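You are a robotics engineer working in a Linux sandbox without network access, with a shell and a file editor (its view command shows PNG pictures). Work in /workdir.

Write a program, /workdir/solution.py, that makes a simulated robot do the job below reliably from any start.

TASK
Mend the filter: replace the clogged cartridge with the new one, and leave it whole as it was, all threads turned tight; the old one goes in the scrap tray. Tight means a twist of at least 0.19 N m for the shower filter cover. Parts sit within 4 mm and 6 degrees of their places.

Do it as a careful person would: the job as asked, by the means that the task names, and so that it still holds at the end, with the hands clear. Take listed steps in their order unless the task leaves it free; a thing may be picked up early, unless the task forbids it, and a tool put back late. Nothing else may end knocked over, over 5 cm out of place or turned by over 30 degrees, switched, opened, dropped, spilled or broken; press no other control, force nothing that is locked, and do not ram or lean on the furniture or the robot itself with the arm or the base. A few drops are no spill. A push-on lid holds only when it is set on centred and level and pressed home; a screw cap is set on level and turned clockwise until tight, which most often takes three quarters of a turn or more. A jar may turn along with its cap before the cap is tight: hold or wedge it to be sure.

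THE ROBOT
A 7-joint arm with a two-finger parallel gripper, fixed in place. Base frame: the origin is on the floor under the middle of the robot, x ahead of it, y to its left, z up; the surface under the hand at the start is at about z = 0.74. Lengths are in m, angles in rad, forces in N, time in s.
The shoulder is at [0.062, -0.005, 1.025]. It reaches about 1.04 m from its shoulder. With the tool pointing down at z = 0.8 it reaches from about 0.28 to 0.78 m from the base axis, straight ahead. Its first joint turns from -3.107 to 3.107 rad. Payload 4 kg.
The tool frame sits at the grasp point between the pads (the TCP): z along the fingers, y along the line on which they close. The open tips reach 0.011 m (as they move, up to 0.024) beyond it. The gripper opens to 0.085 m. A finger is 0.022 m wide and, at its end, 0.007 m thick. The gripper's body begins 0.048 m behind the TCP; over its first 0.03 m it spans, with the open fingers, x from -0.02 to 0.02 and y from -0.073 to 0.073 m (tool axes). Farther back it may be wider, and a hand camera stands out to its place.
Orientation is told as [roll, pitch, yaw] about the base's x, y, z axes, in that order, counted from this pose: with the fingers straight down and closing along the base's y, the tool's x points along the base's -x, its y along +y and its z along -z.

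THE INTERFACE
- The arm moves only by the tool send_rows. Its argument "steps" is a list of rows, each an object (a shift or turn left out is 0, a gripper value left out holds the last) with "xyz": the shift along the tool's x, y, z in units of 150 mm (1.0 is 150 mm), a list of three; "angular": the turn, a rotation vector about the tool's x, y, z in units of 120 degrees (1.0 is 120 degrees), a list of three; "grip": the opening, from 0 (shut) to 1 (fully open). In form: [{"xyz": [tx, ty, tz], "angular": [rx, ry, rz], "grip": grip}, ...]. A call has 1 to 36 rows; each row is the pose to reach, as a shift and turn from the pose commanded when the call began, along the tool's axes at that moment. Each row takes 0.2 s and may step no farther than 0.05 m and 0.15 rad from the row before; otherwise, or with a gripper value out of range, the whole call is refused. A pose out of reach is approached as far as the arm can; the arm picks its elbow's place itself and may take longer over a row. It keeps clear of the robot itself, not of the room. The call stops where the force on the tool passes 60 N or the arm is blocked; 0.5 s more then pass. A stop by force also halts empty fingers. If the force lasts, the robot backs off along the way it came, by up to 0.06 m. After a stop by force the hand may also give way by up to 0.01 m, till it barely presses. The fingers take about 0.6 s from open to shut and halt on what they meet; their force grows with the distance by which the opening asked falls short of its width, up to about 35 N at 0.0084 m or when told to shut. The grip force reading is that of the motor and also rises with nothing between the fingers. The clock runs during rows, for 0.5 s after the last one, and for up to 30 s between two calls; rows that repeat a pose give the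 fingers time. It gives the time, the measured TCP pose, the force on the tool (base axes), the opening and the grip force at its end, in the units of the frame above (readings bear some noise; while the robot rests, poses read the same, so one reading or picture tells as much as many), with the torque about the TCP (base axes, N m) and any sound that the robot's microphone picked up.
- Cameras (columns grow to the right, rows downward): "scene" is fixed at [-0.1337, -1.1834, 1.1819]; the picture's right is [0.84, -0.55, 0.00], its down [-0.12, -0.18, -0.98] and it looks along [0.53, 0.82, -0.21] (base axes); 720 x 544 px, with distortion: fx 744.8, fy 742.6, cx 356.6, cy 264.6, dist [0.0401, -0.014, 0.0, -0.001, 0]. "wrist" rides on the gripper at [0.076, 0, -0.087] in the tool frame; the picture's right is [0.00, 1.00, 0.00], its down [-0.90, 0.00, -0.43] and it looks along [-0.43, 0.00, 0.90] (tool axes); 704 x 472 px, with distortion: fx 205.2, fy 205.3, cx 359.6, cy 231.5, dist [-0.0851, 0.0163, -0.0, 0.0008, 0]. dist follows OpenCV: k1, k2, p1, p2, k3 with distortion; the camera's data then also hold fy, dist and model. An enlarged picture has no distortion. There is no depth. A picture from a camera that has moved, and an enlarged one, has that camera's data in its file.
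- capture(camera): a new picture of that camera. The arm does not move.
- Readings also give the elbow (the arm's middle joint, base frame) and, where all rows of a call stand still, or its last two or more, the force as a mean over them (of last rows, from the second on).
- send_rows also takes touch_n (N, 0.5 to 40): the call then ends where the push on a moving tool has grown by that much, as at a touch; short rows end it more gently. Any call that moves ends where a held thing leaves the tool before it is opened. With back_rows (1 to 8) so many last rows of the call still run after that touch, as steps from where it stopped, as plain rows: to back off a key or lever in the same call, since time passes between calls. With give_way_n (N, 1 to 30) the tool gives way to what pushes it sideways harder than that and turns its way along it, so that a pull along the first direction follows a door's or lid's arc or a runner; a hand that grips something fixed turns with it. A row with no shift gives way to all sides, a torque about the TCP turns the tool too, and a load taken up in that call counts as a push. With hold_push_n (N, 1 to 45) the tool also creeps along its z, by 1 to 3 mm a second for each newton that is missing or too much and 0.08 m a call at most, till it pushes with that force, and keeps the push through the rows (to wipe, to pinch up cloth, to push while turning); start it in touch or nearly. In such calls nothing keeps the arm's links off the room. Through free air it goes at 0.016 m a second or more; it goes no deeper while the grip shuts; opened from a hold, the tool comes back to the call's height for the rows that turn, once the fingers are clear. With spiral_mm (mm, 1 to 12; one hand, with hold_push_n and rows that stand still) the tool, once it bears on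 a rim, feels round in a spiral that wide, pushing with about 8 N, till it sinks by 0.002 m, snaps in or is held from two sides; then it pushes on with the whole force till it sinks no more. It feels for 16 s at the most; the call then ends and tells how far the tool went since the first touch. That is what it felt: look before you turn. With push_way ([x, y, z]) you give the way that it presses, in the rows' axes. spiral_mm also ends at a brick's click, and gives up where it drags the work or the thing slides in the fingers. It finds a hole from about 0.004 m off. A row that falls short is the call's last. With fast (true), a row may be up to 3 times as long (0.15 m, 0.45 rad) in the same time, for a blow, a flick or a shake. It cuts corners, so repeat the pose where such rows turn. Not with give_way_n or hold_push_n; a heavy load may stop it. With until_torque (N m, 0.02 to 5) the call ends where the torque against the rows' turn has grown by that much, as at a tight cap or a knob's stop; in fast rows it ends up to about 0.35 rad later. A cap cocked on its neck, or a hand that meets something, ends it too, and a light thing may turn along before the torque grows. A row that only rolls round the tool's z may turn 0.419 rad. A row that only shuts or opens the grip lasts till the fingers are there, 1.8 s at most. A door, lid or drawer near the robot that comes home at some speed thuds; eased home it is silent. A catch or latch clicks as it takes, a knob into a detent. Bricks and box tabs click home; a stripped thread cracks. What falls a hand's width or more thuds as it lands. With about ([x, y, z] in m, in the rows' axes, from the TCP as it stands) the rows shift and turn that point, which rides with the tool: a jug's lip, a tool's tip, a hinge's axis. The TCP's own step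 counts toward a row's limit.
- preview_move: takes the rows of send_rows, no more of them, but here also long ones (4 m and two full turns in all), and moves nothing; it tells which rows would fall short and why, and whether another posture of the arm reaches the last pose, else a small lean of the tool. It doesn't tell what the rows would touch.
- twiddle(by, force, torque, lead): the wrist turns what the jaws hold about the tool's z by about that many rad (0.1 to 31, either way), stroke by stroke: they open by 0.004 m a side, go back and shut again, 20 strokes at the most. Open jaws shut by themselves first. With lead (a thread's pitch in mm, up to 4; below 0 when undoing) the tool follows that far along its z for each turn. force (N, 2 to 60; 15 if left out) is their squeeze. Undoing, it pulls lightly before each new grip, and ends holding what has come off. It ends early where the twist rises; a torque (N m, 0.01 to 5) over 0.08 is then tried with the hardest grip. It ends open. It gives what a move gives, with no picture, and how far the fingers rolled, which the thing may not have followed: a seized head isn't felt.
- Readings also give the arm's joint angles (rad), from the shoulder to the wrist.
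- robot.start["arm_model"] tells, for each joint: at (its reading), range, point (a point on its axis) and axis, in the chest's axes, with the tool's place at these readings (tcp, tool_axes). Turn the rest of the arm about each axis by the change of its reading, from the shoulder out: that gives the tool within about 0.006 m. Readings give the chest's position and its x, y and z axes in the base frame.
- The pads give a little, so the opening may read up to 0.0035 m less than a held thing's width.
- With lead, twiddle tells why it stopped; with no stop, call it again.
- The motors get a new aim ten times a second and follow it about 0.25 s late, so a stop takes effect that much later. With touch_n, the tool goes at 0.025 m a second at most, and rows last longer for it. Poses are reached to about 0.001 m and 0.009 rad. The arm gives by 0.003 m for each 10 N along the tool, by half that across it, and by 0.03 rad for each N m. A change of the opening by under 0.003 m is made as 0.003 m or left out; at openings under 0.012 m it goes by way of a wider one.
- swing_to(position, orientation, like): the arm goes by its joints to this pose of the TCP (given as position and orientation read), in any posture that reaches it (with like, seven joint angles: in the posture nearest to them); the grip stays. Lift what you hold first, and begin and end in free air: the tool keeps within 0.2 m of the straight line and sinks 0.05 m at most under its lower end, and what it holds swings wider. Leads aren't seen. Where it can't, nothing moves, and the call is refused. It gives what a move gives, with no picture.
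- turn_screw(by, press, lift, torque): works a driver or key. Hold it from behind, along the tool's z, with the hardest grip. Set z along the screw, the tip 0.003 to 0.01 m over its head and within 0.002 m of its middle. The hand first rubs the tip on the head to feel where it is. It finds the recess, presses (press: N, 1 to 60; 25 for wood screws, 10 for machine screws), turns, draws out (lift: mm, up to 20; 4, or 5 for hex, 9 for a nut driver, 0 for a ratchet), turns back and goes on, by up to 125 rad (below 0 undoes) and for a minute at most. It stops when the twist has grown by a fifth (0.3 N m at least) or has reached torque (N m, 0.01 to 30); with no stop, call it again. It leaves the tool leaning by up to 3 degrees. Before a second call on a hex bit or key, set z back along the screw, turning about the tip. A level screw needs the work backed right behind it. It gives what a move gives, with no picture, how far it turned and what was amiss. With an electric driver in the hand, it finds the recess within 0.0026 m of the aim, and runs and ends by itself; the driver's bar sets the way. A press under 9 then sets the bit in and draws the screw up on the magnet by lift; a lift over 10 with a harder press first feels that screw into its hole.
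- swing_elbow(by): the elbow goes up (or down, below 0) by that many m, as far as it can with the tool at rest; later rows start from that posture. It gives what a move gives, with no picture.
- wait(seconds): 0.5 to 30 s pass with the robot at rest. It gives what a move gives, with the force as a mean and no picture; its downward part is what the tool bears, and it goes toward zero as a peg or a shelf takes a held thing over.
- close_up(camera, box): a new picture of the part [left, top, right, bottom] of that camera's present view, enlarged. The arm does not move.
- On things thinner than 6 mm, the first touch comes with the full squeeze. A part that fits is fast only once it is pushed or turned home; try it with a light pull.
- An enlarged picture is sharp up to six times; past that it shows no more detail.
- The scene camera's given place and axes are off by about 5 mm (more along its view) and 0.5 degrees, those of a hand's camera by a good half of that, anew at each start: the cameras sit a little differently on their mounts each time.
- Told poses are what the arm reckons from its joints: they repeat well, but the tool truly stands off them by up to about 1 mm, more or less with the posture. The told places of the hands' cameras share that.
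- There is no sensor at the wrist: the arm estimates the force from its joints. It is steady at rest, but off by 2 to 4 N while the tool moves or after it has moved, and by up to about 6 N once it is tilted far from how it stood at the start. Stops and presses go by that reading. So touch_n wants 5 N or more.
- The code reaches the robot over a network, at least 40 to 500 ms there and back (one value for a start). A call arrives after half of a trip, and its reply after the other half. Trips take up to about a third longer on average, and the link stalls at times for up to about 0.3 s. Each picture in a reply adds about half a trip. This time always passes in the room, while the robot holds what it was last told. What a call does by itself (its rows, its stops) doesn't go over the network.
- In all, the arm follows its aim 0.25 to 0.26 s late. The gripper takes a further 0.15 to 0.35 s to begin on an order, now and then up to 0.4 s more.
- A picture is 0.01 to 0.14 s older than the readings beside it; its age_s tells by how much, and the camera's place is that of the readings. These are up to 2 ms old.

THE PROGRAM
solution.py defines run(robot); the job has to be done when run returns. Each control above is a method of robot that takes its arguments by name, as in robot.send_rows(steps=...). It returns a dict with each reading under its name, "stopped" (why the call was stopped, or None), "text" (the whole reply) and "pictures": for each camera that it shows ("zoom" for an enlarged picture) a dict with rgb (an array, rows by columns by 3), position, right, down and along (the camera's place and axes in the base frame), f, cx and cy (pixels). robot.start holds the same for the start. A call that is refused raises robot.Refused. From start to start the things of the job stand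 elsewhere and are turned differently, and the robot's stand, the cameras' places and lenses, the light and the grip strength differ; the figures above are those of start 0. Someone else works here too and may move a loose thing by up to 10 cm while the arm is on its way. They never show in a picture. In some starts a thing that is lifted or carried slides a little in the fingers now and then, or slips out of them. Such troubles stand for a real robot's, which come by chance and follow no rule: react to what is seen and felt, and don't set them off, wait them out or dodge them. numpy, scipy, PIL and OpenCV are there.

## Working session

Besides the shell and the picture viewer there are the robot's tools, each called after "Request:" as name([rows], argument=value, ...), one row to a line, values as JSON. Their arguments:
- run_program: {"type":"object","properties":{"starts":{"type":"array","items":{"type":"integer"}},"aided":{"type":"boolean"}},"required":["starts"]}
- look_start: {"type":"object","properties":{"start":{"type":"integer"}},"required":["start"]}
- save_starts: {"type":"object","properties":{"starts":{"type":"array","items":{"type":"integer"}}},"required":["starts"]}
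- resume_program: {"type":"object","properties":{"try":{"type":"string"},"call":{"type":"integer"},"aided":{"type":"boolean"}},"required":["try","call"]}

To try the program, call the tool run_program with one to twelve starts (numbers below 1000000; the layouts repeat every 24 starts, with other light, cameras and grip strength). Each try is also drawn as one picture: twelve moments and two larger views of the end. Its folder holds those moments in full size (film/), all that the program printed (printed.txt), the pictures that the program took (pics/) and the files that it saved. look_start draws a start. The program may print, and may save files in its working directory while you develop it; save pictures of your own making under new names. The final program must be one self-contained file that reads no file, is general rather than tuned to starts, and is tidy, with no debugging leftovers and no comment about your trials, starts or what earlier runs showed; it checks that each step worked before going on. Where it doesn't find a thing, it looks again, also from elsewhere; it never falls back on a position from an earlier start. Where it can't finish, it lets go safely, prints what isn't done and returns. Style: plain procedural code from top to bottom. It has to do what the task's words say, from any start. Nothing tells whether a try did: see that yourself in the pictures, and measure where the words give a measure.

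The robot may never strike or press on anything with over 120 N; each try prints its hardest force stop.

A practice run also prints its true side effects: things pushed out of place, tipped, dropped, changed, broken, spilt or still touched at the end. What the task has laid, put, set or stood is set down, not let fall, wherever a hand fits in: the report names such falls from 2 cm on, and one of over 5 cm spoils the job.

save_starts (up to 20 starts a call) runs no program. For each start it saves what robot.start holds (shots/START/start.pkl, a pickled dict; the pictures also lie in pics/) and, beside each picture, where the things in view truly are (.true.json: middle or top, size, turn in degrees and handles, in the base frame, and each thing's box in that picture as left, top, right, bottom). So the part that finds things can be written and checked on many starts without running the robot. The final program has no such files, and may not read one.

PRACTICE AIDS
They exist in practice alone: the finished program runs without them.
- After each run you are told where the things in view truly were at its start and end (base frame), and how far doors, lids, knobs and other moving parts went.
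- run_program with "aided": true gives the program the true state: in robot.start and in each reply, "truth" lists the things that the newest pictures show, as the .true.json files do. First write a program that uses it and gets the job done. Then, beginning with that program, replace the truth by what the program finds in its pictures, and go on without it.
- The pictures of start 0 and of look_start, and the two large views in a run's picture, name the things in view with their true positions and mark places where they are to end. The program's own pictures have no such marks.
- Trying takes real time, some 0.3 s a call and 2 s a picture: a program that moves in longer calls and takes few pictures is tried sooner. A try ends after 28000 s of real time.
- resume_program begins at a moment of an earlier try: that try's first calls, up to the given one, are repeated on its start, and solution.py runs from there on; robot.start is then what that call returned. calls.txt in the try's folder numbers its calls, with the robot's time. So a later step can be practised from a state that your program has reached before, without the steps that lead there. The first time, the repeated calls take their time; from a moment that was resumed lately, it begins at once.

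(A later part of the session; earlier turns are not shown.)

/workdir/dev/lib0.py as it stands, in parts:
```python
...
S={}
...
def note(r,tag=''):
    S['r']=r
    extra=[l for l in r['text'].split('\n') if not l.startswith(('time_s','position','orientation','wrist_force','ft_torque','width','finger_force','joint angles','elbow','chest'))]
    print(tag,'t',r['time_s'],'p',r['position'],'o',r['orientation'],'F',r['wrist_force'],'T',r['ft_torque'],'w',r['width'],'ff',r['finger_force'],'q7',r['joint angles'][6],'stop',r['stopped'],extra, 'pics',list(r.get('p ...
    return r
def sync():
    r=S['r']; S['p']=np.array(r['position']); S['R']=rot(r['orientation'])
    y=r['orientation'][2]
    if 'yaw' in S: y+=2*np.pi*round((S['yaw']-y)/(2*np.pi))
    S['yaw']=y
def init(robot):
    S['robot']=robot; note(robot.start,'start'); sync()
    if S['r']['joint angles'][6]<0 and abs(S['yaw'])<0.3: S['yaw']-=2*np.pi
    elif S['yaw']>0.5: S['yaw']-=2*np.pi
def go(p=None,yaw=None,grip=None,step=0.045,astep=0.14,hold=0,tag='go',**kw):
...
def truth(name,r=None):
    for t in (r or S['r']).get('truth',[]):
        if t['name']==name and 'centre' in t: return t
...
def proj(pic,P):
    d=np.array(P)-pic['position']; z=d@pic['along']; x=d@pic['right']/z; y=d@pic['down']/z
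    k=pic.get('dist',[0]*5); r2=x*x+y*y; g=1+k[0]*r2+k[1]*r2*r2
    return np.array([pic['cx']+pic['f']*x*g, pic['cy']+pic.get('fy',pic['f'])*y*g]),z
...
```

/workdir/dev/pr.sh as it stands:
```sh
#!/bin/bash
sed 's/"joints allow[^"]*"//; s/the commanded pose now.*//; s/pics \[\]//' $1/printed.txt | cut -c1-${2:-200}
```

```bash
cd /workdir; for s in 2 3 4 5 6 10 18 7; do echo "== $s"; grep -E "INHAND|MOVED|PRY|^   IN |^   ON |heard|out of reach|blocked" runs/018_start$s/printed.txt | sed 's/"joints allow[^"]*"//; s/the commanded pose now.*//; s/pics \[\]//' | cut -c1-170 | awk '{k=$3 $4; if (/INHAND carry/) {c[k]++; if (c[k]%3!=0) next}; print}' ; done 2>&1 | head -230
```

```text
== 2
   INHAND gripped shower filter cover [ 0.3  0.1 45.8] tilt 0 yaw 30.0 at [0.715, -0.1, 0.834] w 0.0439
   INHAND carry shower filter cover [ 0.4 -0.5 45.5] tilt 0 yaw -30.0 at [0.644, 0.03, 0.9] w 0.0439
   INHAND gripped sediment pad [-0.6 -0.3 19.6] tilt 0 yaw -87.0 at [0.715, -0.1, 0.836] w 0.0465
   INHAND off sediment pad [-0.7  0.  18.8] tilt 3 yaw -89.0 at [0.715, -0.1, 0.866] w 0.0459
   PRY [ 0.716 -0.1    0.805] [ 0.715 -0.1    0.772]
   INHAND carry sediment pad [-0.4 -0.2 18.5] tilt 1 yaw -89.0 at [0.756, 0.07, 0.745] w 0.0455
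   INHAND gripped clogged cartridge [ 0.4  0.3 21. ] tilt 0 yaw -89.0 at [0.716, -0.1, 0.805] w 0.0541
   INHAND carry clogged cartridge [-0.2  0.5 21.7] tilt 0 yaw -85.0 at [0.689, 0.189, 0.873] w 0.0535
   MOVED new cartridge [ 0.73  -0.298  0.773]
   MOVED new cartridge [ 0.73  -0.298  0.773]
   INHAND gripped new cartridge [ 0.1  0.4 19.6] tilt 0 yaw -85.0 at [0.728, -0.298, 0.774] w 0.0535
go t 265.1 p [0.7088, -0.1839, 0.8855] o [0.0, -0.002, -1.574] F [0.9, -0.8, -0.5] T [0.02, 0.02, -0.04] w 0.0 ff 27.2 q7 1.775 stop stopped in row 6: the held thing left
   INHAND carry new cartridge [-31.9  -4.7 112.6] tilt 0 yaw -80.0 at [0.704, -0.216, 0.773] w 0.0
== 3
   INHAND gripped shower filter cover [ 0.  -0.4 45.9] tilt 0 yaw 29.0 at [0.715, -0.05, 0.833] w 0.0441
   INHAND carry shower filter cover [ 0.8  0.4 45.8] tilt 0 yaw -30.0 at [0.645, 0.08, 0.899] w 0.0441
   INHAND gripped sediment pad [ 0.3  0.3 18.9] tilt 0 yaw -87.0 at [0.714, -0.05, 0.836] w 0.0464
   INHAND off sediment pad [ 0.4  0.2 17.3] tilt 3 yaw -89.0 at [0.714, -0.049, 0.867] w 0.0464
   PRY [ 0.716 -0.05   0.805] [ 0.715 -0.05   0.772]
   INHAND carry sediment pad [ 0.6 -0.2 17.7] tilt 2 yaw -89.0 at [0.604, -0.049, 0.746] w 0.046
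   INHAND gripped clogged cartridge [ 0.1  0.1 20.7] tilt 0 yaw -89.0 at [0.716, -0.05, 0.805] w 0.0538
   INHAND carry clogged cartridge [ 0.6  0.5 19.9] tilt 0 yaw -89.0 at [0.69, 0.24, 0.874] w 0.0538
   INHAND gripped new cartridge [-0.1  0.1 20.4] tilt 0 yaw 30.0 at [0.645, -0.258, 0.773] w 0.0534
   INHAND carry new cartridge [ 0.6 -0.4 19.7] tilt 0 yaw 30.0 at [0.715, -0.049, 0.865] w 0.0534
   INHAND over new cartridge [-0.4 -0.4 19.7] tilt 0 yaw 30.0 at [0.715, -0.05, 0.865] w 0.0534
   IN [ 0.716 -0.049  0.805]
   INHAND gripped sediment pad [ 0.1 -0.2 18. ] tilt 0 yaw -90.0 at [0.603, -0.048, 0.745] w 0.0456
   INHAND over sediment pad [ 0.1  0.4 18. ] tilt 0 yaw -90.0 at [0.716, -0.049, 0.859] w 0.0456
   INHAND carry sediment pad [ 0.   0.5 18.6] tilt 0 yaw -90.0 at [0.716, -0.049, 0.849] w 0.0456
   ON [ 0.716 -0.049  0.836]
   INHAND gripped shower filter cover [-0.   0.4 45.3] tilt 0 yaw -30.0 at [0.645, 0.08, 0.782] w 0.0441
   INHAND carry shower filter cover [-0.2  0.3 45.7] tilt 0 yaw -30.0 at [0.644, 0.08, 0.9] w 0.0441
   INHAND over shower filter cover [ 0.4 -0.5 46.1] tilt 0 yaw 30.0 at [0.714, -0.051, 0.899] w 0.0441
   INHAND carry shower filter cover [ 0.4 -0.  46.2] tilt 0 yaw 30.0 at [0.715, -0.05, 0.833] w 0.0441
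== 4
   INHAND gripped shower filter cover [ 0.  -0.4 46.4] tilt 0 yaw 30.0 at [0.565, 0.0, 0.834] w 0.0441
   INHAND carry shower filter cover [ 0.2 -0.5 46.1] tilt 1 yaw -30.0 at [0.494, 0.13, 0.9] w 0.0441
   INHAND gripped sediment pad [-1.   0.2 19.5] tilt 0 yaw -87.0 at [0.565, 0.0, 0.836] w 0.0465
   INHAND off sediment pad [-0.1  0.  18.5] tilt 3 yaw -89.0 at [0.565, 0.001, 0.867] w 0.0465
   PRY [0.566 0.    0.805] [0.565 0.    0.772]
   INHAND carry sediment pad [-0.1  0.3 17.8] tilt 2 yaw -89.0 at [0.607, 0.171, 0.746] w 0.0458
   INHAND gripped clogged cartridge [ 0.9 -0.2 20.7] tilt 0 yaw -89.0 at [0.566, 0.0, 0.806] w 0.0539
   INHAND carry clogged cartridge [ 0.9  0.5 20.6] tilt 0 yaw -89.0 at [0.539, 0.29, 0.874] w 0.0539
go t 211.8 p [0.7672, 0.1126, 0.8575] o [0.094, 0.007, -1.57] F [-6.5, -2.2, 2.1] T [0.4, -0.17, -0.12] w 0.0689 ff 0.0 q7 1.36 stop stopped in row 3: the arm was blocked
   INHAND gripped new cartridge [-0.1 -3.  84.8] tilt 0 yaw 159.0 at [0.77, 0.113, 0.773] w 0.0
go t 215.2 p [0.7612, 0.1115, 0.8963] o [-0.005, -0.004, -1.572] F [0.9, -0.7, 0.0] T [0.24, 0.2, -0.26] w 0.0 ff 21.6 q7 1.407 stop None ['out of reach, approached as fa
   INHAND carry new cartridge [113.  202.7 102.3] tilt 0 yaw 159.0 at [0.77, 0.113, 0.773] w 0.0
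   INHAND over new cartridge [113.  202.7 102.3] tilt 0 yaw 159.0 at [0.77, 0.113, 0.773] w 0.0
   IN [0.77  0.113 0.773]
   INHAND gripped sediment pad [-1.1  0.3 16.6] tilt 0 yaw -90.0 at [0.611, 0.171, 0.745] w 0.0455
   INHAND over sediment pad [-0.8 -0.4 16.2] tilt 1 yaw -90.0 at [0.761, 0.115, 0.852] w 0.0455
   INHAND carry sediment pad [-0.6  0.  16.5] tilt 1 yaw -90.0 at [0.761, 0.115, 0.852] w 0.0455
go t 246.4 p [0.7623, 0.1159, 0.8679] o [-0.007, -0.005, -1.569] F [-36.1, -7.2, -2.2] T [0.53, -2.42, -0.21] w 0.0455 ff 28.8 q7 1.405 stop stopped in row 4: the arm was
== 5
   INHAND gripped shower filter cover [ 1.7 -0.4 45.7] tilt 0 yaw 29.0 at [0.614, 0.05, 0.834] w 0.044
   INHAND carry shower filter cover [ 0.3 -0.4 45.4] tilt 0 yaw -31.0 at [0.544, 0.18, 0.9] w 0.044
   INHAND gripped sediment pad [-0.8 -0.5 19.2] tilt 0 yaw -88.0 at [0.614, 0.05, 0.836] w 0.0461
   INHAND off sediment pad [-0.4 -0.7 18.7] tilt 1 yaw -89.0 at [0.613, 0.049, 0.866] w 0.0461
   PRY [0.616 0.05  0.805] [0.615 0.05  0.772]
   INHAND carry sediment pad [-0.5 -0.2 19.2] tilt 1 yaw -89.0 at [0.655, 0.219, 0.745] w 0.0461
   INHAND gripped clogged cartridge [-0.1 -0.3 21.7] tilt 0 yaw -89.0 at [0.615, 0.05, 0.805] w 0.0541
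   INHAND carry clogged cartridge [-0.9 -0.3 21.6] tilt 0 yaw -89.0 at [0.59, 0.34, 0.873] w 0.0541
   INHAND gripped new cartridge [ 0.7 -1.2 20.7] tilt 0 yaw -146.0 at [0.587, -0.076, 0.774] w 0.0541
   INHAND carry new cartridge [ 0.9 -0.2 20.9] tilt 0 yaw -146.0 at [0.612, 0.051, 0.864] w 0.0541
   INHAND over new cartridge [ 0.9 -0.2 20.9] tilt 0 yaw -146.0 at [0.612, 0.051, 0.864] w 0.0541
   IN [0.614 0.05  0.827]
   INHAND gripped sediment pad [ 0.8 -0.9 17.9] tilt 0 yaw -90.0 at [0.652, 0.219, 0.745] w 0.0456
   INHAND over sediment pad [ 1.4 -0.7 17.5] tilt 0 yaw -90.0 at [0.612, 0.051, 0.861] w 0.0456
   INHAND carry sediment pad [ 1.2 -1.  17.9] tilt 0 yaw -90.0 at [0.614, 0.05, 0.855] w 0.0456
   ON [0.611 0.049 0.842]
   INHAND gripped shower filter cover [-0.1 -0.5 45.4] tilt 0 yaw -30.0 at [0.542, 0.18, 0.782] w 0.044
   INHAND carry shower filter cover [ 0.4 -0.1 46.1] tilt 0 yaw -30.0 at [0.542, 0.18, 0.899] w 0.044
   INHAND over shower filter cover [ 0.6 -0.7 46. ] tilt 1 yaw 30.0 at [0.613, 0.05, 0.898] w 0.044
   INHAND carry shower filter cover [ 0.2 -0.5 45.6] tilt 1 yaw 30.0 at [0.615, 0.05, 0.835] w 0.044
== 6
   INHAND gripped shower filter cover [ 0.7  0.1 46. ] tilt 0 yaw 29.0 at [0.665, 0.05, 0.834] w 0.0441
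   INHAND carry shower filter cover [ 0.1 -0.8 46.3] tilt 0 yaw -31.0 at [0.595, 0.18, 0.9] w 0.0441
   INHAND gripped sediment pad [-0.  -0.  18.7] tilt 0 yaw -87.0 at [0.664, 0.05, 0.836] w 0.0464
   INHAND off sediment pad [ 0.6 -0.1 18.1] tilt 2 yaw -88.0 at [0.664, 0.05, 0.866] w 0.0464
   PRY [0.666 0.05  0.805] [0.665 0.05  0.772]
   INHAND carry sediment pad [ 1.1 -0.2 17.2] tilt 2 yaw -88.0 at [0.706, 0.221, 0.746] w 0.046
   INHAND gripped clogged cartridge [ 0.9 -0.6 21.3] tilt 0 yaw -89.0 at [0.665, 0.05, 0.805] w 0.054
   INHAND carry clogged cartridge [ 1.2 -0.8 20.1] tilt 0 yaw -89.0 at [0.639, 0.34, 0.875] w 0.054
   INHAND gripped new cartridge [ 0.1 -0.4 19.9] tilt 0 yaw 96.0 at [0.631, -0.12, 0.773] w 0.0536
== 10
   INHAND gripped shower filter cover [ 0.2  0.  45.5] tilt 0 yaw 29.0 at [0.665, -0.1, 0.834] w 0.0441
   INHAND carry shower filter cover [ 0.   0.7 45.6] tilt 0 yaw -31.0 at [0.595, 0.03, 0.9] w 0.0441
   INHAND gripped sediment pad [ 0.5  0.3 18.8] tilt 0 yaw -87.0 at [0.665, -0.099, 0.836] w 0.0464
   INHAND off sediment pad [ 0.3 -0.6 18.2] tilt 2 yaw -88.0 at [0.664, -0.1, 0.867] w 0.046
   PRY [ 0.666 -0.1    0.805] [ 0.665 -0.1    0.772]
   INHAND carry sediment pad [ 1.2 -0.2 18.1] tilt 2 yaw -88.0 at [0.705, 0.071, 0.746] w 0.046
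   INHAND gripped clogged cartridge [-0.3  0.1 22.3] tilt 0 yaw -89.0 at [0.665, -0.1, 0.805] w 0.054
   INHAND carry clogged cartridge [-0.  -0.1 21.7] tilt 0 yaw -89.0 at [0.64, 0.191, 0.873] w 0.054
   INHAND gripped new cartridge [-1.4 -0.4 19.8] tilt 0 yaw -73.0 at [0.57, -0.104, 0.773] w 0.0531
   INHAND carry new cartridge [-2.6  0.1 19. ] tilt 0 yaw -118.0 at [0.663, -0.103, 0.865] w 0.0531
   INHAND over new cartridge [-2.6  0.1 19. ] tilt 0 yaw -118.0 at [0.663, -0.103, 0.865] w 0.0531
   IN [ 0.663 -0.1    0.805]
   INHAND gripped sediment pad [-0.5 -0.6 18. ] tilt 0 yaw -89.0 at [0.704, 0.07, 0.745] w 0.046
   INHAND over sediment pad [-0.5  0.1 17.7] tilt 0 yaw -89.0 at [0.663, -0.1, 0.861] w 0.046
   INHAND carry sediment pad [ 0.1 -0.3 17.9] tilt 0 yaw -89.0 at [0.662, -0.099, 0.85] w 0.046
   ON [ 0.663 -0.099  0.836]
   INHAND gripped shower filter cover [ 0.6  0.5 45.5] tilt 1 yaw -31.0 at [0.595, 0.031, 0.782] w 0.0441
   INHAND carry shower filter cover [ 0.4  1.  45.8] tilt 1 yaw -31.0 at [0.596, 0.03, 0.9] w 0.0441
   INHAND over shower filter cover [ 0.3 -0.5 45.7] tilt 1 yaw 30.0 at [0.664, -0.1, 0.899] w 0.0441
   INHAND carry shower filter cover [ 0.3  0.3 45.5] tilt 1 yaw 30.0 at [0.665, -0.1, 0.834] w 0.0441
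== 18
   INHAND gripped shower filter cover [ 0.5  0.5 45.9] tilt 0 yaw 29.0 at [0.715, 0.0, 0.834] w 0.044
   INHAND carry shower filter cover [ 0.6  0.2 46.7] tilt 0 yaw -31.0 at [0.645, 0.13, 0.899] w 0.044
   INHAND gripped sediment pad [ 0.2 -0.3 18.7] tilt 0 yaw -87.0 at [0.714, 0.0, 0.836] w 0.0464
   INHAND off sediment pad [ 0.3 -0.2 17.7] tilt 4 yaw -88.0 at [0.714, 0.0, 0.867] w 0.0464
   PRY [0.716 0.    0.805] [0.715 0.    0.772]
   INHAND carry sediment pad [ 0.8 -0.4 17.7] tilt 2 yaw -89.0 at [0.604, 0.001, 0.746] w 0.046
   INHAND gripped clogged cartridge [-0.8  0.4 20.8] tilt 0 yaw -89.0 at [0.716, 0.0, 0.805] w 0.054
go t 177.9 p [0.6987, 0.1792, 0.8946] o [-0.002, 0.004, -1.571] F [0.7, 1.3, -2.6] T [-0.09, 0.02, 0.05] w 0.0536 ff 33.3 q7 0.88 stop None ['out of reach, approached as 
   INHAND carry clogged cartridge [-1.3 -0.7 21.6] tilt 0 yaw -84.0 at [0.698, 0.178, 0.873] w 0.0536
go t 183.5 p [0.6972, 0.1991, 0.8149] o [-0.002, 0.002, -1.572] F [-0.2, 1.5, -0.7] T [-0.21, 0.12, 0.08] w 0.07 ff 0.1 q7 0.803 stop None ['out of reach, approached as f
== 7
   INHAND gripped shower filter cover [-0.2  0.  45.7] tilt 0 yaw 29.0 at [0.715, -0.05, 0.834] w 0.044
   INHAND carry shower filter cover [-0.4 -0.1 46.1] tilt 0 yaw -31.0 at [0.645, 0.08, 0.899] w 0.044
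   INHAND gripped sediment pad [ 0.7 -0.7 19.3] tilt 0 yaw -86.0 at [0.714, -0.05, 0.836] w 0.0464
   INHAND off sediment pad [ 1.5 -0.6 18.8] tilt 1 yaw -88.0 at [0.714, -0.049, 0.866] w 0.046
   PRY [ 0.716 -0.05   0.805] [ 0.715 -0.05   0.772]
```

```bash
cd /workdir && cat > dev/logs.py <<'E'
import pickle,glob,cv2,numpy as np,os
def load(run):
    L=pickle.load(open(f'/workdir/runs/{run}/log.pkl','rb'))
    for e in L: e['pic']['rgb']=cv2.imdecode(e['pic']['rgb'],1); e['run']=run
    return L
def runs(pat='*'):
    return sorted(os.path.basename(os.path.dirname(p)) for p in glob.glob(f'/workdir/runs/{pat}/log.pkl'))
def mont(ims,cols,size,out,labels=None):
    ims=[cv2.resize(i,size,interpolation=cv2.INTER_AREA) for i in ims]
    ims=[np.ascontiguousarray(i if i.ndim==3 else np.dstack([i]*3)) for i in ims]
    if labels:
        for i,l in zip(ims,labels): cv2.putText(i,str(l),(3,14),0,0.45,(255,255,0),1)
    while len(ims)%cols: ims.append(np.zeros_like(ims[0]))
    cv2.imwrite(out,np.vstack([np.hstack(ims[i:i+cols]) for i in range(0,len(ims),cols)])[:,:,::-1])
def T(e,name,key='centre'):
    for t in e['truth'] or []:
        if t['name']==name and key in t: return np.array(t[key])
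E
python3 - <<'E'
import sys; sys.path.insert(0,'/workdir/dev')
from logs import *
print(runs())
L=load('018_start3'); print([(e['tag'],e['pic']['rgb'].shape) for e in L])
print({k:v for k,v in L[0]['pic'].items() if k!='rgb'})
print(L[0]['truth'])
mont([e['pic']['rgb'] for e in L],5,(384,258),'/tmp/m.png',[e['tag'] for e in L])
import json
for s in range(20):
    t=json.load(open(glob.glob(f'/workdir/shots/{s}/pics/*scene*.true.json')[0])) if glob.glob(f'/workdir/shots/{s}/pics/*scene*.true.json') else None
    if s==0: print(type(t), str(t)[:300])
E
ls shots/0 shots/0/pics
```

```text
['016_start1', '016_start10', '017_start1', '018_start10', '018_start18', '018_start2', '018_start3', '018_start4', '018_start5', '018_start6', '018_start7']
[('survey', (472, 704, 3)), ('scene', (544, 720, 3)), ('survey', (472, 704, 3)), ('survey', (472, 704, 3)), ('cover', (474, 704, 3)), ('cover', (474, 704, 3)), ('cover', (474, 704, 3)), ('cover', (474, 704, 3)), ('cover', (474, 704, 3)), ('wide cover', (472, 704, 3)), ('hand shower filter cover', (474, 704, 3)), ('hand shower filter cover', (474, 704, 3)), ('top pad', (474, 704, 3)), ('wide sediment pad', (472, 704, 3)), ('wide sediment pad', (472, 704, 3)), ('pre sediment pad', (474, 704, 3)), ('hand sediment pad', (474, 704, 3)), ('top old', (474, 704, 3)), ('wide clogged cartridge', (472, 704, 3)), ('wide clogged cartridge', (472, 704, 3)), ('pre clogged cartridge', (474, 704, 3)), ('hand clogged cartridge', (474, 704, 3)), ('wide tray', (472, 704, 3)), ('top housing', (474, 704, 3)), ('pre housing', (474, 704, 3)), ('top new', (474, 704, 3)), ('wide new cartridge', (472, 704, 3)), ('wide new cartridge', (472, 704, 3)), ('pre new cartridge', (474, 704, 3)), ('hand new cartridge', (474, 704, 3)), ('pre newin', (474, 704, 3)), ('wide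 sediment pad', (472, 704, 3)), ('wide sediment pad', (472, 704, 3)), ('pre sediment pad', (474, 704, 3)), ('hand sediment pad', (474, 704, 3)), ('pre padon', (474, 704, 3)), ('wide shower filter cover', (472, 704, 3)), ('wide shower filter cover', (472, 704, 3)), ('pre shower filter cover', (474, 704, 3)), ('hand shower filter cover', (474, 704, 3)), ('cover end', (474, 704, 3))]
{'position': array([0.5003, 0.0754, 1.2067]), 'right': array([ 1.0e+00, -1.9e-03,  9.0e-04]), 'down': array([-0.0021, -0.9024,  0.4308]), 'along': array([-1.000e-04, -4.308e-01, -9.024e-01]), 'f': 205.2, 'cx': 359.6, 'cy': 231.5, 'fy': 205.3, 'dist': array([-0.0851,  0.0163, -0.    ,  0.0008,  0.    ]), 'model': 'radial', 'age_s': 0.032}
[{'name': 'new cartridge', 'centre': [0.644, -0.258, 0.773], 'size': [0.054, 0.054, 0.067], 'yaw': 30.0, 'tilt': 0, 'foot_top_z': [0.74, 0.807]}, {'name': 'shower filter cover', 'centre': [0.715, -0.05, 0.827], 'size': [0.076, 0.074, 0.083], 'yaw': -90.0, 'tilt': 0, 'foot_top_z': [0.786, 0.869]}, {'name': 'scrap tray', 'top': [0.72, 0.27, 0.744], 'size': [0.134, 0.134], 'yaw': -90.0}, {'name': 'shower filter housing', 'centre': [0.715, -0.05, 0.772], 'size': [0.075, 0.073, 0.052], 'yaw': -90.0, 'tilt': 0, 'foot_top_z': [0.746, 0.798]}]
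<class 'dict'> {'time_s': 0.0, 'things': [{'name': 'new cartridge', 'centre': [0.517, -0.099, 0.773], 'size': [0.054, 0.054, 0.067], 'yaw': 66.0, 'tilt': 0, 'foot_top_z': [0.74, 0.807], 'box': [314, 322, 345, 364]}, {'name': 'shower filter cover', 'centre': [0.615, -0.05, 0.827], 'size': [0.076, 0.074, 0.083], 'ya
shots/0:
pics
start.pkl

shots/0/pics:
000_scene.json
000_scene.png
000_scene.true.json
000_wrist.json
000_wrist.png
000_wrist.true.json
```

View /tmp/m.png

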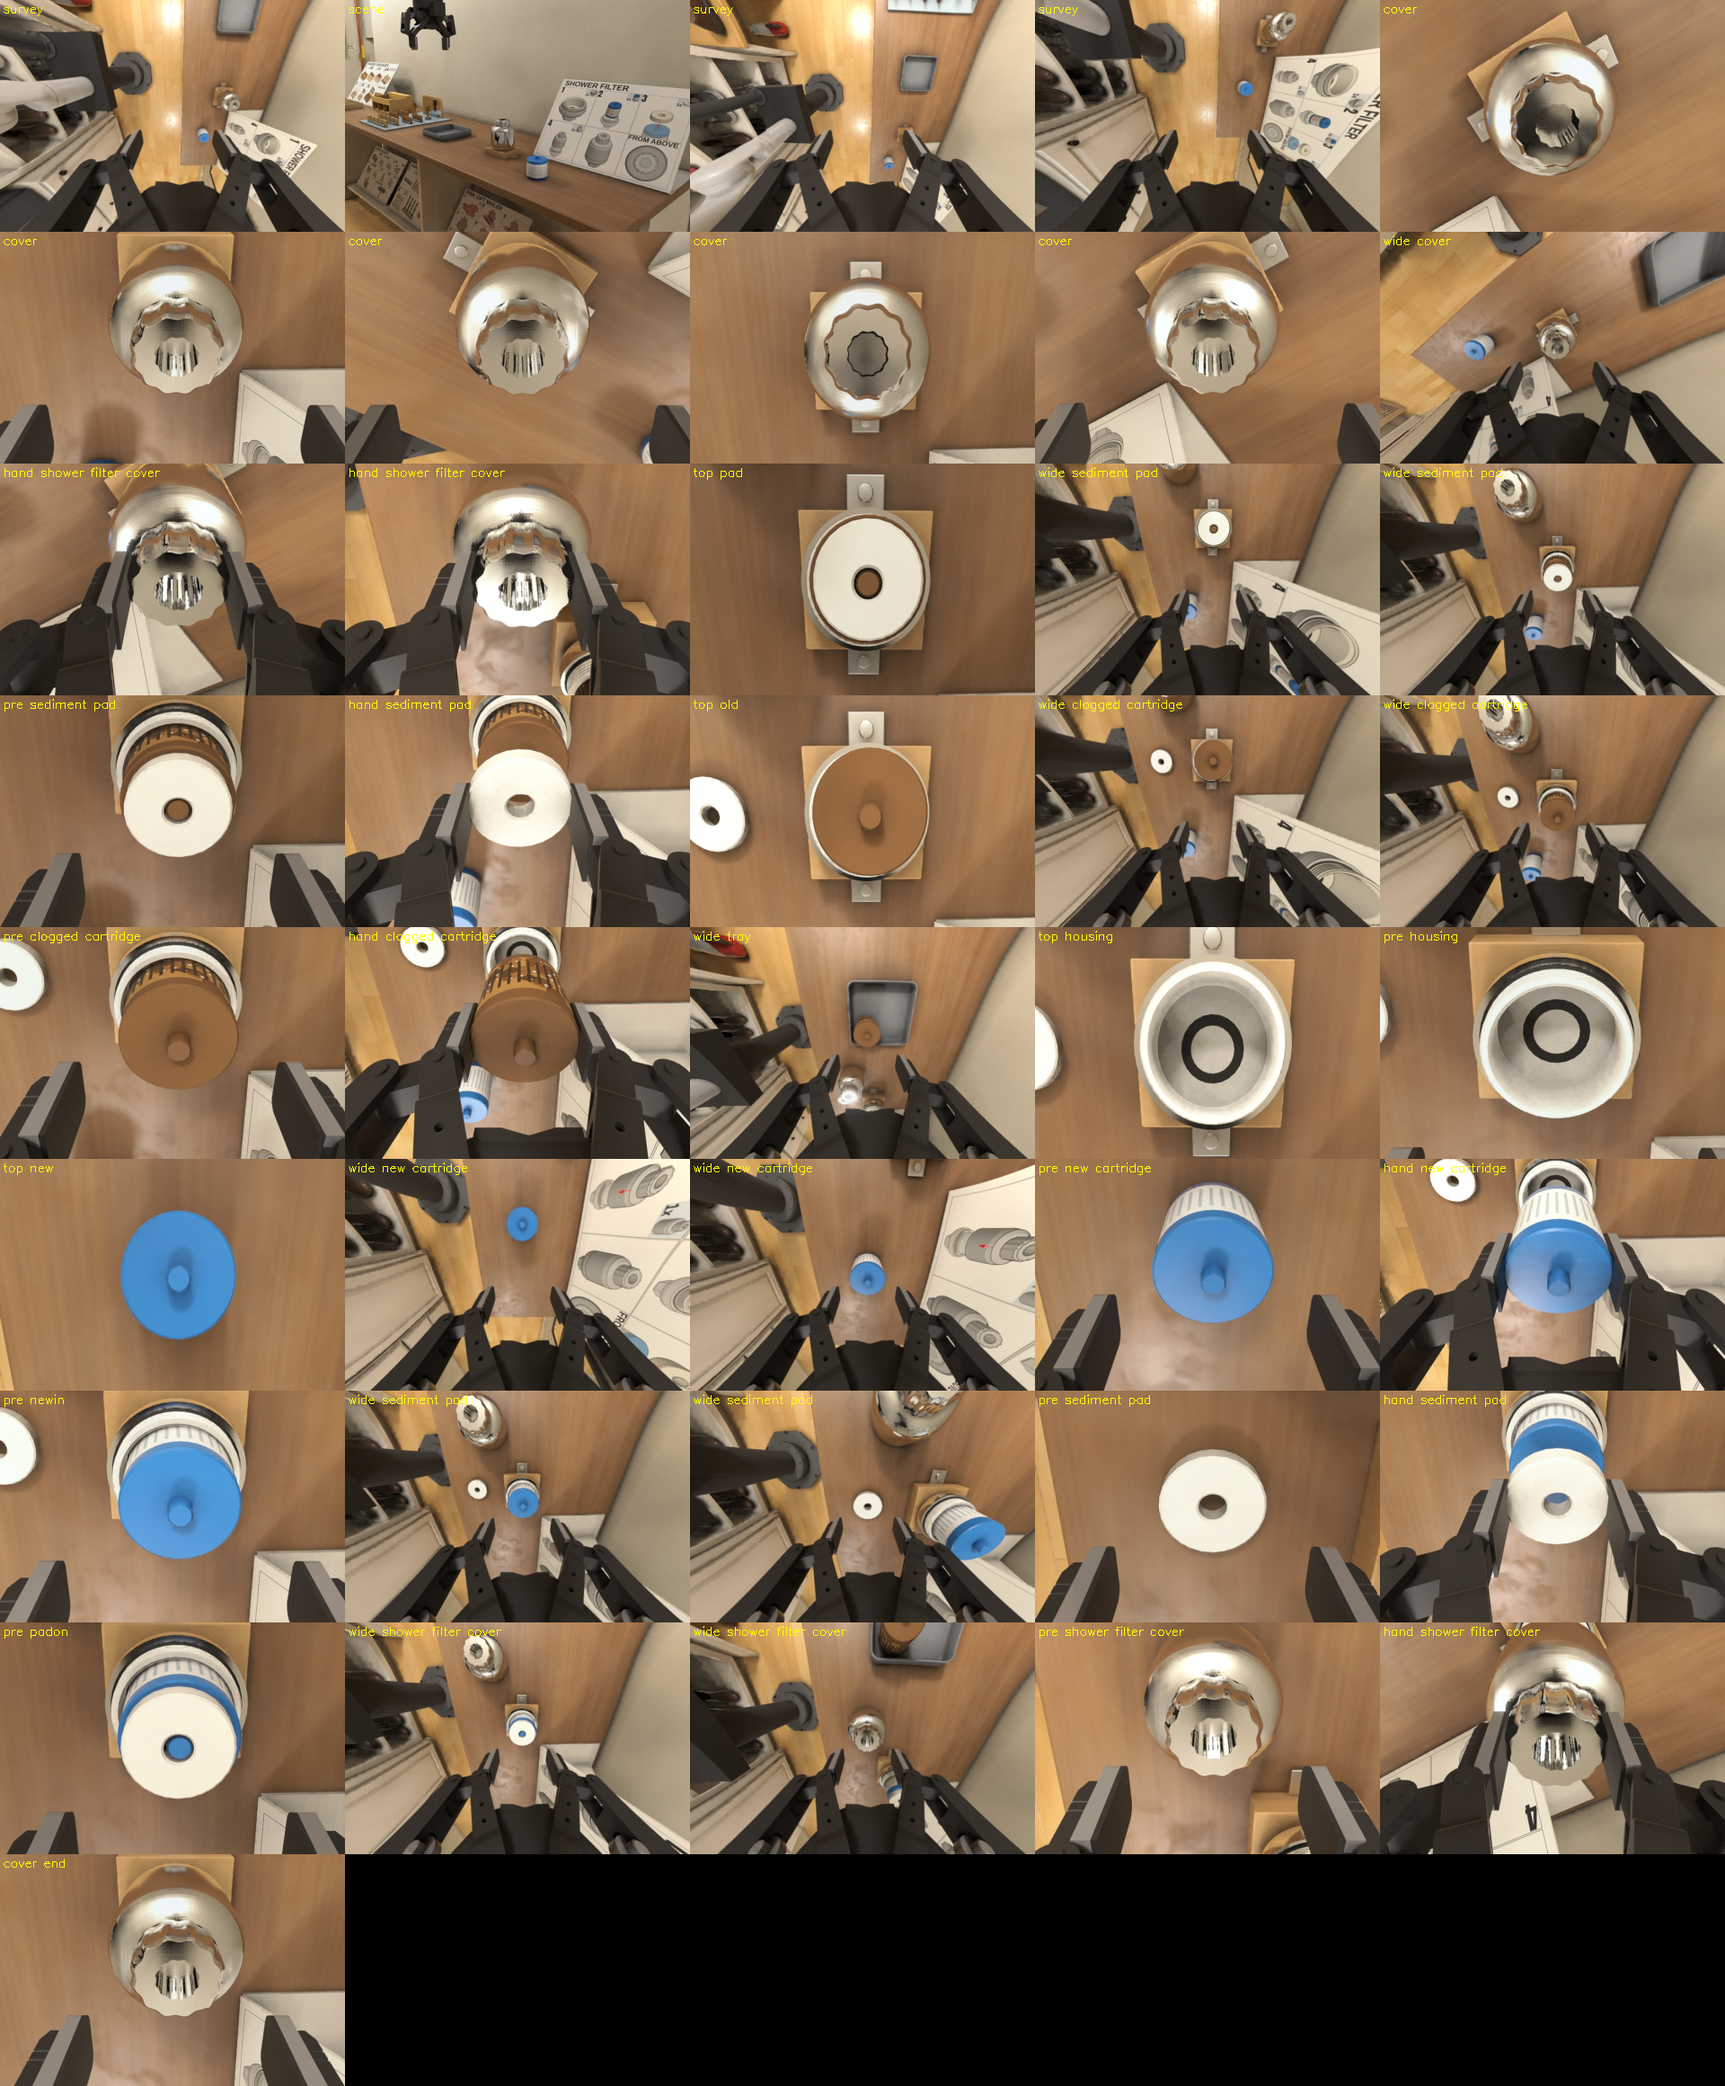

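```bash
cd /workdir && python3 - <<'E'
import json,glob,pickle,numpy as np
for s in range(20):
    th={}
    for f in glob.glob(f'shots/{s}/pics/*.true.json'):
        for t in json.load(open(f))['things']:
            th[t['name']+('' if 'centre' in t else '_top')]=t
    st=pickle.load(open(f'shots/{s}/start.pkl','rb'))
    c=np.array(th['shower filter cover']['centre'][:2]) if 'shower filter cover' in th else None
    n=np.array(th['new cartridge']['centre'][:2]) if 'new cartridge' in th else None
    l=th.get('leaflet')
    print(s,c,'new',None if n is None else (n,np.round(n-c,3),round(np.linalg.norm(n-[0.06,0]),3)),'leaf',None if l is None else (np.round(l['centre'][:2]-c,3),l['yaw']),'p',st['position'],'q',np.round(st['joint angles'],1),'el',st['elbow'])
print(st['arm_model'])
E
grep -E "^(start|go t)" runs/018_start18/printed.txt | head -3 | cut -c1-250; sed -n 1,3p runs/018_start18/calls.txt
```

```text
0 [ 0.615 -0.05 ] new (array([ 0.517, -0.099]), array([-0.098, -0.049]), np.float64(0.468)) leaf None p [0.4668, 0.2522, 1.1056] q [ 0.3  0.4 -0.4  1.2  0.1  1.6  2.5] el [0.225, 0.052, 1.409]
1 [0.615 0.05 ] new (array([0.5  , 0.017]), array([-0.115, -0.033]), np.float64(0.44)) leaf (array([ 0.157, -0.223]), -89.0) p [0.5315, -0.1117, 1.0276] q [ 0.2  0.5  0.7  1.4 -0.3  1.4 -2.6] el [0.2559, 0.0279, 1.396]
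2 [ 0.715 -0.1  ] new (array([ 0.73 , -0.298]), array([ 0.015, -0.198]), np.float64(0.733)) leaf None p [0.4539, 0.0729, 1.0439] q [-0.6  0.4 -1.1  1.6  0.4  1.4  2.6] el [0.1991, -0.1021, 1.4089]
3 [ 0.715 -0.05 ] new (array([ 0.644, -0.258]), array([-0.071, -0.208]), np.float64(0.638)) leaf None p [0.3579, -0.2887, 1.0254] q [-0.7  0.3  0.1  1.6 -0.   1.3 -2.3] el [0.1443, -0.079, 1.43]
4 [0.565 0.   ] new (array([0.77 , 0.113]), array([0.205, 0.113]), np.float64(0.719)) leaf (array([ 0.156, -0.275]), -90.0) p [0.5158, -0.1713, 1.0271] q [ 0.1  0.5  0.7  1.4 -0.3  1.4 -2.5] el [0.265, 0.01, 1.392]
5 [0.615 0.05 ] new (array([ 0.591, -0.076]), array([-0.024, -0.126]), np.float64(0.536)) leaf (array([ 0.15 , -0.268]), -87.0) p [0.5201, -0.1592, 1.0237] q [ 0.1  0.5  0.7  1.4 -0.3  1.4 -2.5] el [0.2649, 0.017, 1.392]
6 [0.665 0.05 ] new (array([ 0.63, -0.12]), array([-0.035, -0.17 ]), np.float64(0.582)) leaf None p [0.4559, 0.1856, 1.0288] q [-0.   0.4 -0.7  1.5  0.3  1.3  2.5] el [0.2241, -0.0141, 1.412]
7 [ 0.715 -0.05 ] new (array([ 0.596, -0.091]), array([-0.119, -0.041]), np.float64(0.544)) leaf None p [0.3667, 0.2776, 1.0318] q [ 0.6  0.3 -0.2  1.6  0.   1.3  2.4] el [0.155, 0.0609, 1.4301]
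8 [0.715 0.05 ] new (array([ 0.625, -0.056]), array([-0.09 , -0.106]), np.float64(0.568)) leaf (array([ 0.152, -0.261]), -90.0) p [0.4798, -0.2562, 1.0293] q [-0.2  0.5  0.6  1.3 -0.3  1.4 -2.4] el [0.2531, -0.045, 1.3961]
9 [0.615 0.05 ] new (array([ 0.507, -0.023]), array([-0.108, -0.073]), np.float64(0.448)) leaf None p [0.401, 0.2734, 1.1015] q [ 0.6  0.3 -0.2  1.3  0.   1.5  2.4] el [0.1691, 0.0629, 1.4261]
10 [ 0.665 -0.1  ] new (array([ 0.571, -0.103]), array([-0.094, -0.003]), np.float64(0.521)) leaf None p [0.4483, -0.0162, 1.0327] q [ 2.1 -0.8  1.4  1.7  0.8  1.6  2.4] el [0.227, -0.2391, 1.3279]
11 [0.715 0.05 ] new (array([ 0.607, -0.181]), array([-0.108, -0.231]), np.float64(0.576)) leaf None p [0.3118, 0.326, 1.0482] q [ 0.9  0.3 -0.   1.6  0.   1.3  2.2] el [0.13, 0.0801, 1.4317]
12 [0.615 0.   ] new (array([ 0.505, -0.02 ]), array([-0.11, -0.02]), np.float64(0.445)) leaf (array([ 0.079, -0.282]), -85.0) p [0.4919, -0.1219, 1.0715] q [ 0.1  0.3  0.5  1.4 -0.2  1.5 -2.7] el [0.206, 0.0042, 1.4189]
13 [ 0.665 -0.1  ] new (array([ 0.535, -0.186]), array([-0.13 , -0.086]), np.float64(0.51)) leaf None p [0.4687, 0.2761, 1.0158] q [ 0.4  0.5 -0.3  1.3  0.1  1.3  2.4] el [0.2379, 0.074, 1.3991]
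14 [ 0.715 -0.05 ] new (array([ 0.653, -0.329]), array([-0.062, -0.279]), np.float64(0.678)) leaf None p [0.3535, -0.2944, 1.0818] q [-0.8  0.2  0.   1.5 -0.   1.4 -2.3] el [0.1298, -0.0758, 1.4331]
15 [0.565 0.   ] new (array([ 0.462, -0.143]), array([-0.103, -0.143]), np.float64(0.427)) leaf None p [0.4431, 0.1239, 1.0745] q [-0.5  0.4 -1.1  1.5  0.4  1.5  2.4] el [0.205, -0.0809, 1.4119]
16 [ 0.565 -0.1  ] new (array([ 0.51 , -0.293]), array([-0.055, -0.193]), np.float64(0.537)) leaf None p [0.4242, 0.1777, 1.0317] q [-0.   0.3 -0.7  1.6  0.2  1.3  2.5] el [0.1869, -0.0108, 1.426]
17 [0.715 0.   ] new (array([ 0.621, -0.251]), array([-0.094, -0.251]), np.float64(0.615)) leaf (array([ 0.138, -0.279]), -85.0) p [0.4636, -0.2837, 1.0204] q [-0.3  0.5  0.5  1.4 -0.2  1.4 -2.3] el [0.2438, -0.0681, 1.3969]
18 [0.715 0.   ] new (array([ 0.622, -0.151]), array([-0.093, -0.151]), np.float64(0.582)) leaf None p [0.46, -0.001, 1.0445] q [ 2.2 -0.9  1.3  1.6  0.8  1.7  2.3] el [0.2639, -0.2409, 1.3031]
19 [ 0.665 -0.05 ] new (array([ 0.616, -0.161]), array([-0.049, -0.111]), np.float64(0.579)) leaf None p [0.4397, -0.1345, 1.0758] q [ 0.2  0.2  0.7  1.5 -0.2  1.4 -2.6] el [0.1651, 0.0108, 1.4321]
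{'at': [0.17052, 0.24312, 0.67457, 1.52786, -0.15603, 1.42332, -2.62864], 'range': [[-3.05433, 3.05433], [-2.19911, 2.19911], [-3.05433, 3.05433], [0.03491, 2.53073], [-3.05433, 3.05433], [-2.04204, 2.04204], [-3.05433, 3.05433]], 'point': [[0.06, 0.0, -0.1284], [0.0609, -0.0053, 0.0], [0.1119, -0.003, 0.2042], [0.1648, 0.0112, 0.4074], [0.3475, -0.0843, 0.376], [0.4389, -0.1354, 0.3605], [0.4394, -0.1349, 0.1931]], 'axis': [[0.0, 0.0, 1.0], [-0.1697, 0.9855, 0.0], [-0.2372, -0.0409, -0.9706], [0.4648, 0.8726, -0.1503], [-0.8624, 0.4846, 0.1462], [0.4903, 0.8716, 0.0034], [-0.0024, -0.0025, 1.0]], 'slides': [False, False, False, False, False, False, False], 'tcp': [0.4398, -0.1345, 0.051], 'tool_axes': [[-1.0, -0.0006, -0.0024], [-0.0006, 1.0, 0.0025], [0.0024, 0.0025, -1.0]]}
start t 0.0 p [0.46, -0.001, 1.0445] o [0.0, 0.0, 0.002] F [-0.1, 0.1, 0.0] T [-0.02, -0.05, 0.01] w 0.0852 ff 0.0 q7 2.272 stop None [] pics ['scene', 'wrist']
go t 3.0 p [0.5004, 0.0, 1.1208] o [-0.004, 0.0, -1.571] F [-0.7, 0.7, -0.1] T [-0.18, -0.18, -0.04] w 0.0852 ff 0.2 q7 1.103 stop None ["joints allow a turn about the tool's z of: [4.538, -2.269]"] pics []
go t 5.8 p [0.5008, 0.2187, 1.1205] o [-0.004, 0.0, -1.569] F [0.5, 0.1, -0.5] T [-0.23, 0.08, 0.18] w 0.0852 ff 0.2 q7 0.71 stop None ["joints allow a turn about the tool's z of: [3.84, -2.618]"] pics []
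1 3.0 s send_rows
2 3.1 s capture
3 3.3 s capture
```

```bash
cd /workdir && cat > dev/c1.py <<'E'
import cv2
LOG=[]
def snap(tag,box,c='wrist'):
    r=S['robot'].close_up(camera=c,box=box); pic=dict(r['pictures']['zoom']); pic['rgb']=cv2.imencode('.png',pic['rgb'])[1]
    LOG.append(dict(tag=tag,pic=pic,p=S['r']['position'],o=S['r']['orientation'],w=S['r']['width'],truth=r.get('truth')))
def run(robot):
    init(robot)
    try:
        r=note(robot.swing_to(position=[0.5,0.0,1.11],orientation=[0,0,-np.pi/2],like=[0,0.5,0,1.1,0,1.5,1.57]),'swing'); S['yaw']=-np.pi/2; sync()
        q=r['joint angles']
        sc=robot.start['pictures']['scene']
        for nm in ('shower filter cover','new cartridge'):
            t=truth(nm,robot.start)
            if t:
                uv,z=proj(sc,t['centre']); h=0.07*sc['f']/z
                snap('side '+nm,[int(uv[0]-h*1.3),int(uv[1]-h),int(uv[0]+h*1.3),int(uv[1]+h)],'scene')
        for y in (0.26,0.07,-0.12,-0.31):
            go([0.58,y,1.11],hold=1); snap('survey',[160,30,560,298])
        print('\n'*40+' '*2000,q,S['r']['joint angles'],S['r']['time_s'])
    finally: pickle.dump(LOG,open('log.pkl','wb'))
E
sed -i "s/    print(tag,'t'/    if S.get('quiet'): return r\n    print(tag,'t'/" dev/lib0.py; sed -i "s/^LOG=\[\]/LOG=[]; S['quiet']=1/; s/print('\\\\n'\*40+' '\*2000,/print(/" dev/c1.py; tail -3 dev/c1.py; cat dev/lib0.py dev/c1.py > solution.py
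```

```text
            go([0.58,y,1.11],hold=1); snap('survey',[160,30,560,298])
        print(q,S['r']['joint angles'],S['r']['time_s'])
    finally: pickle.dump(LOG,open('log.pkl','wb'))
```

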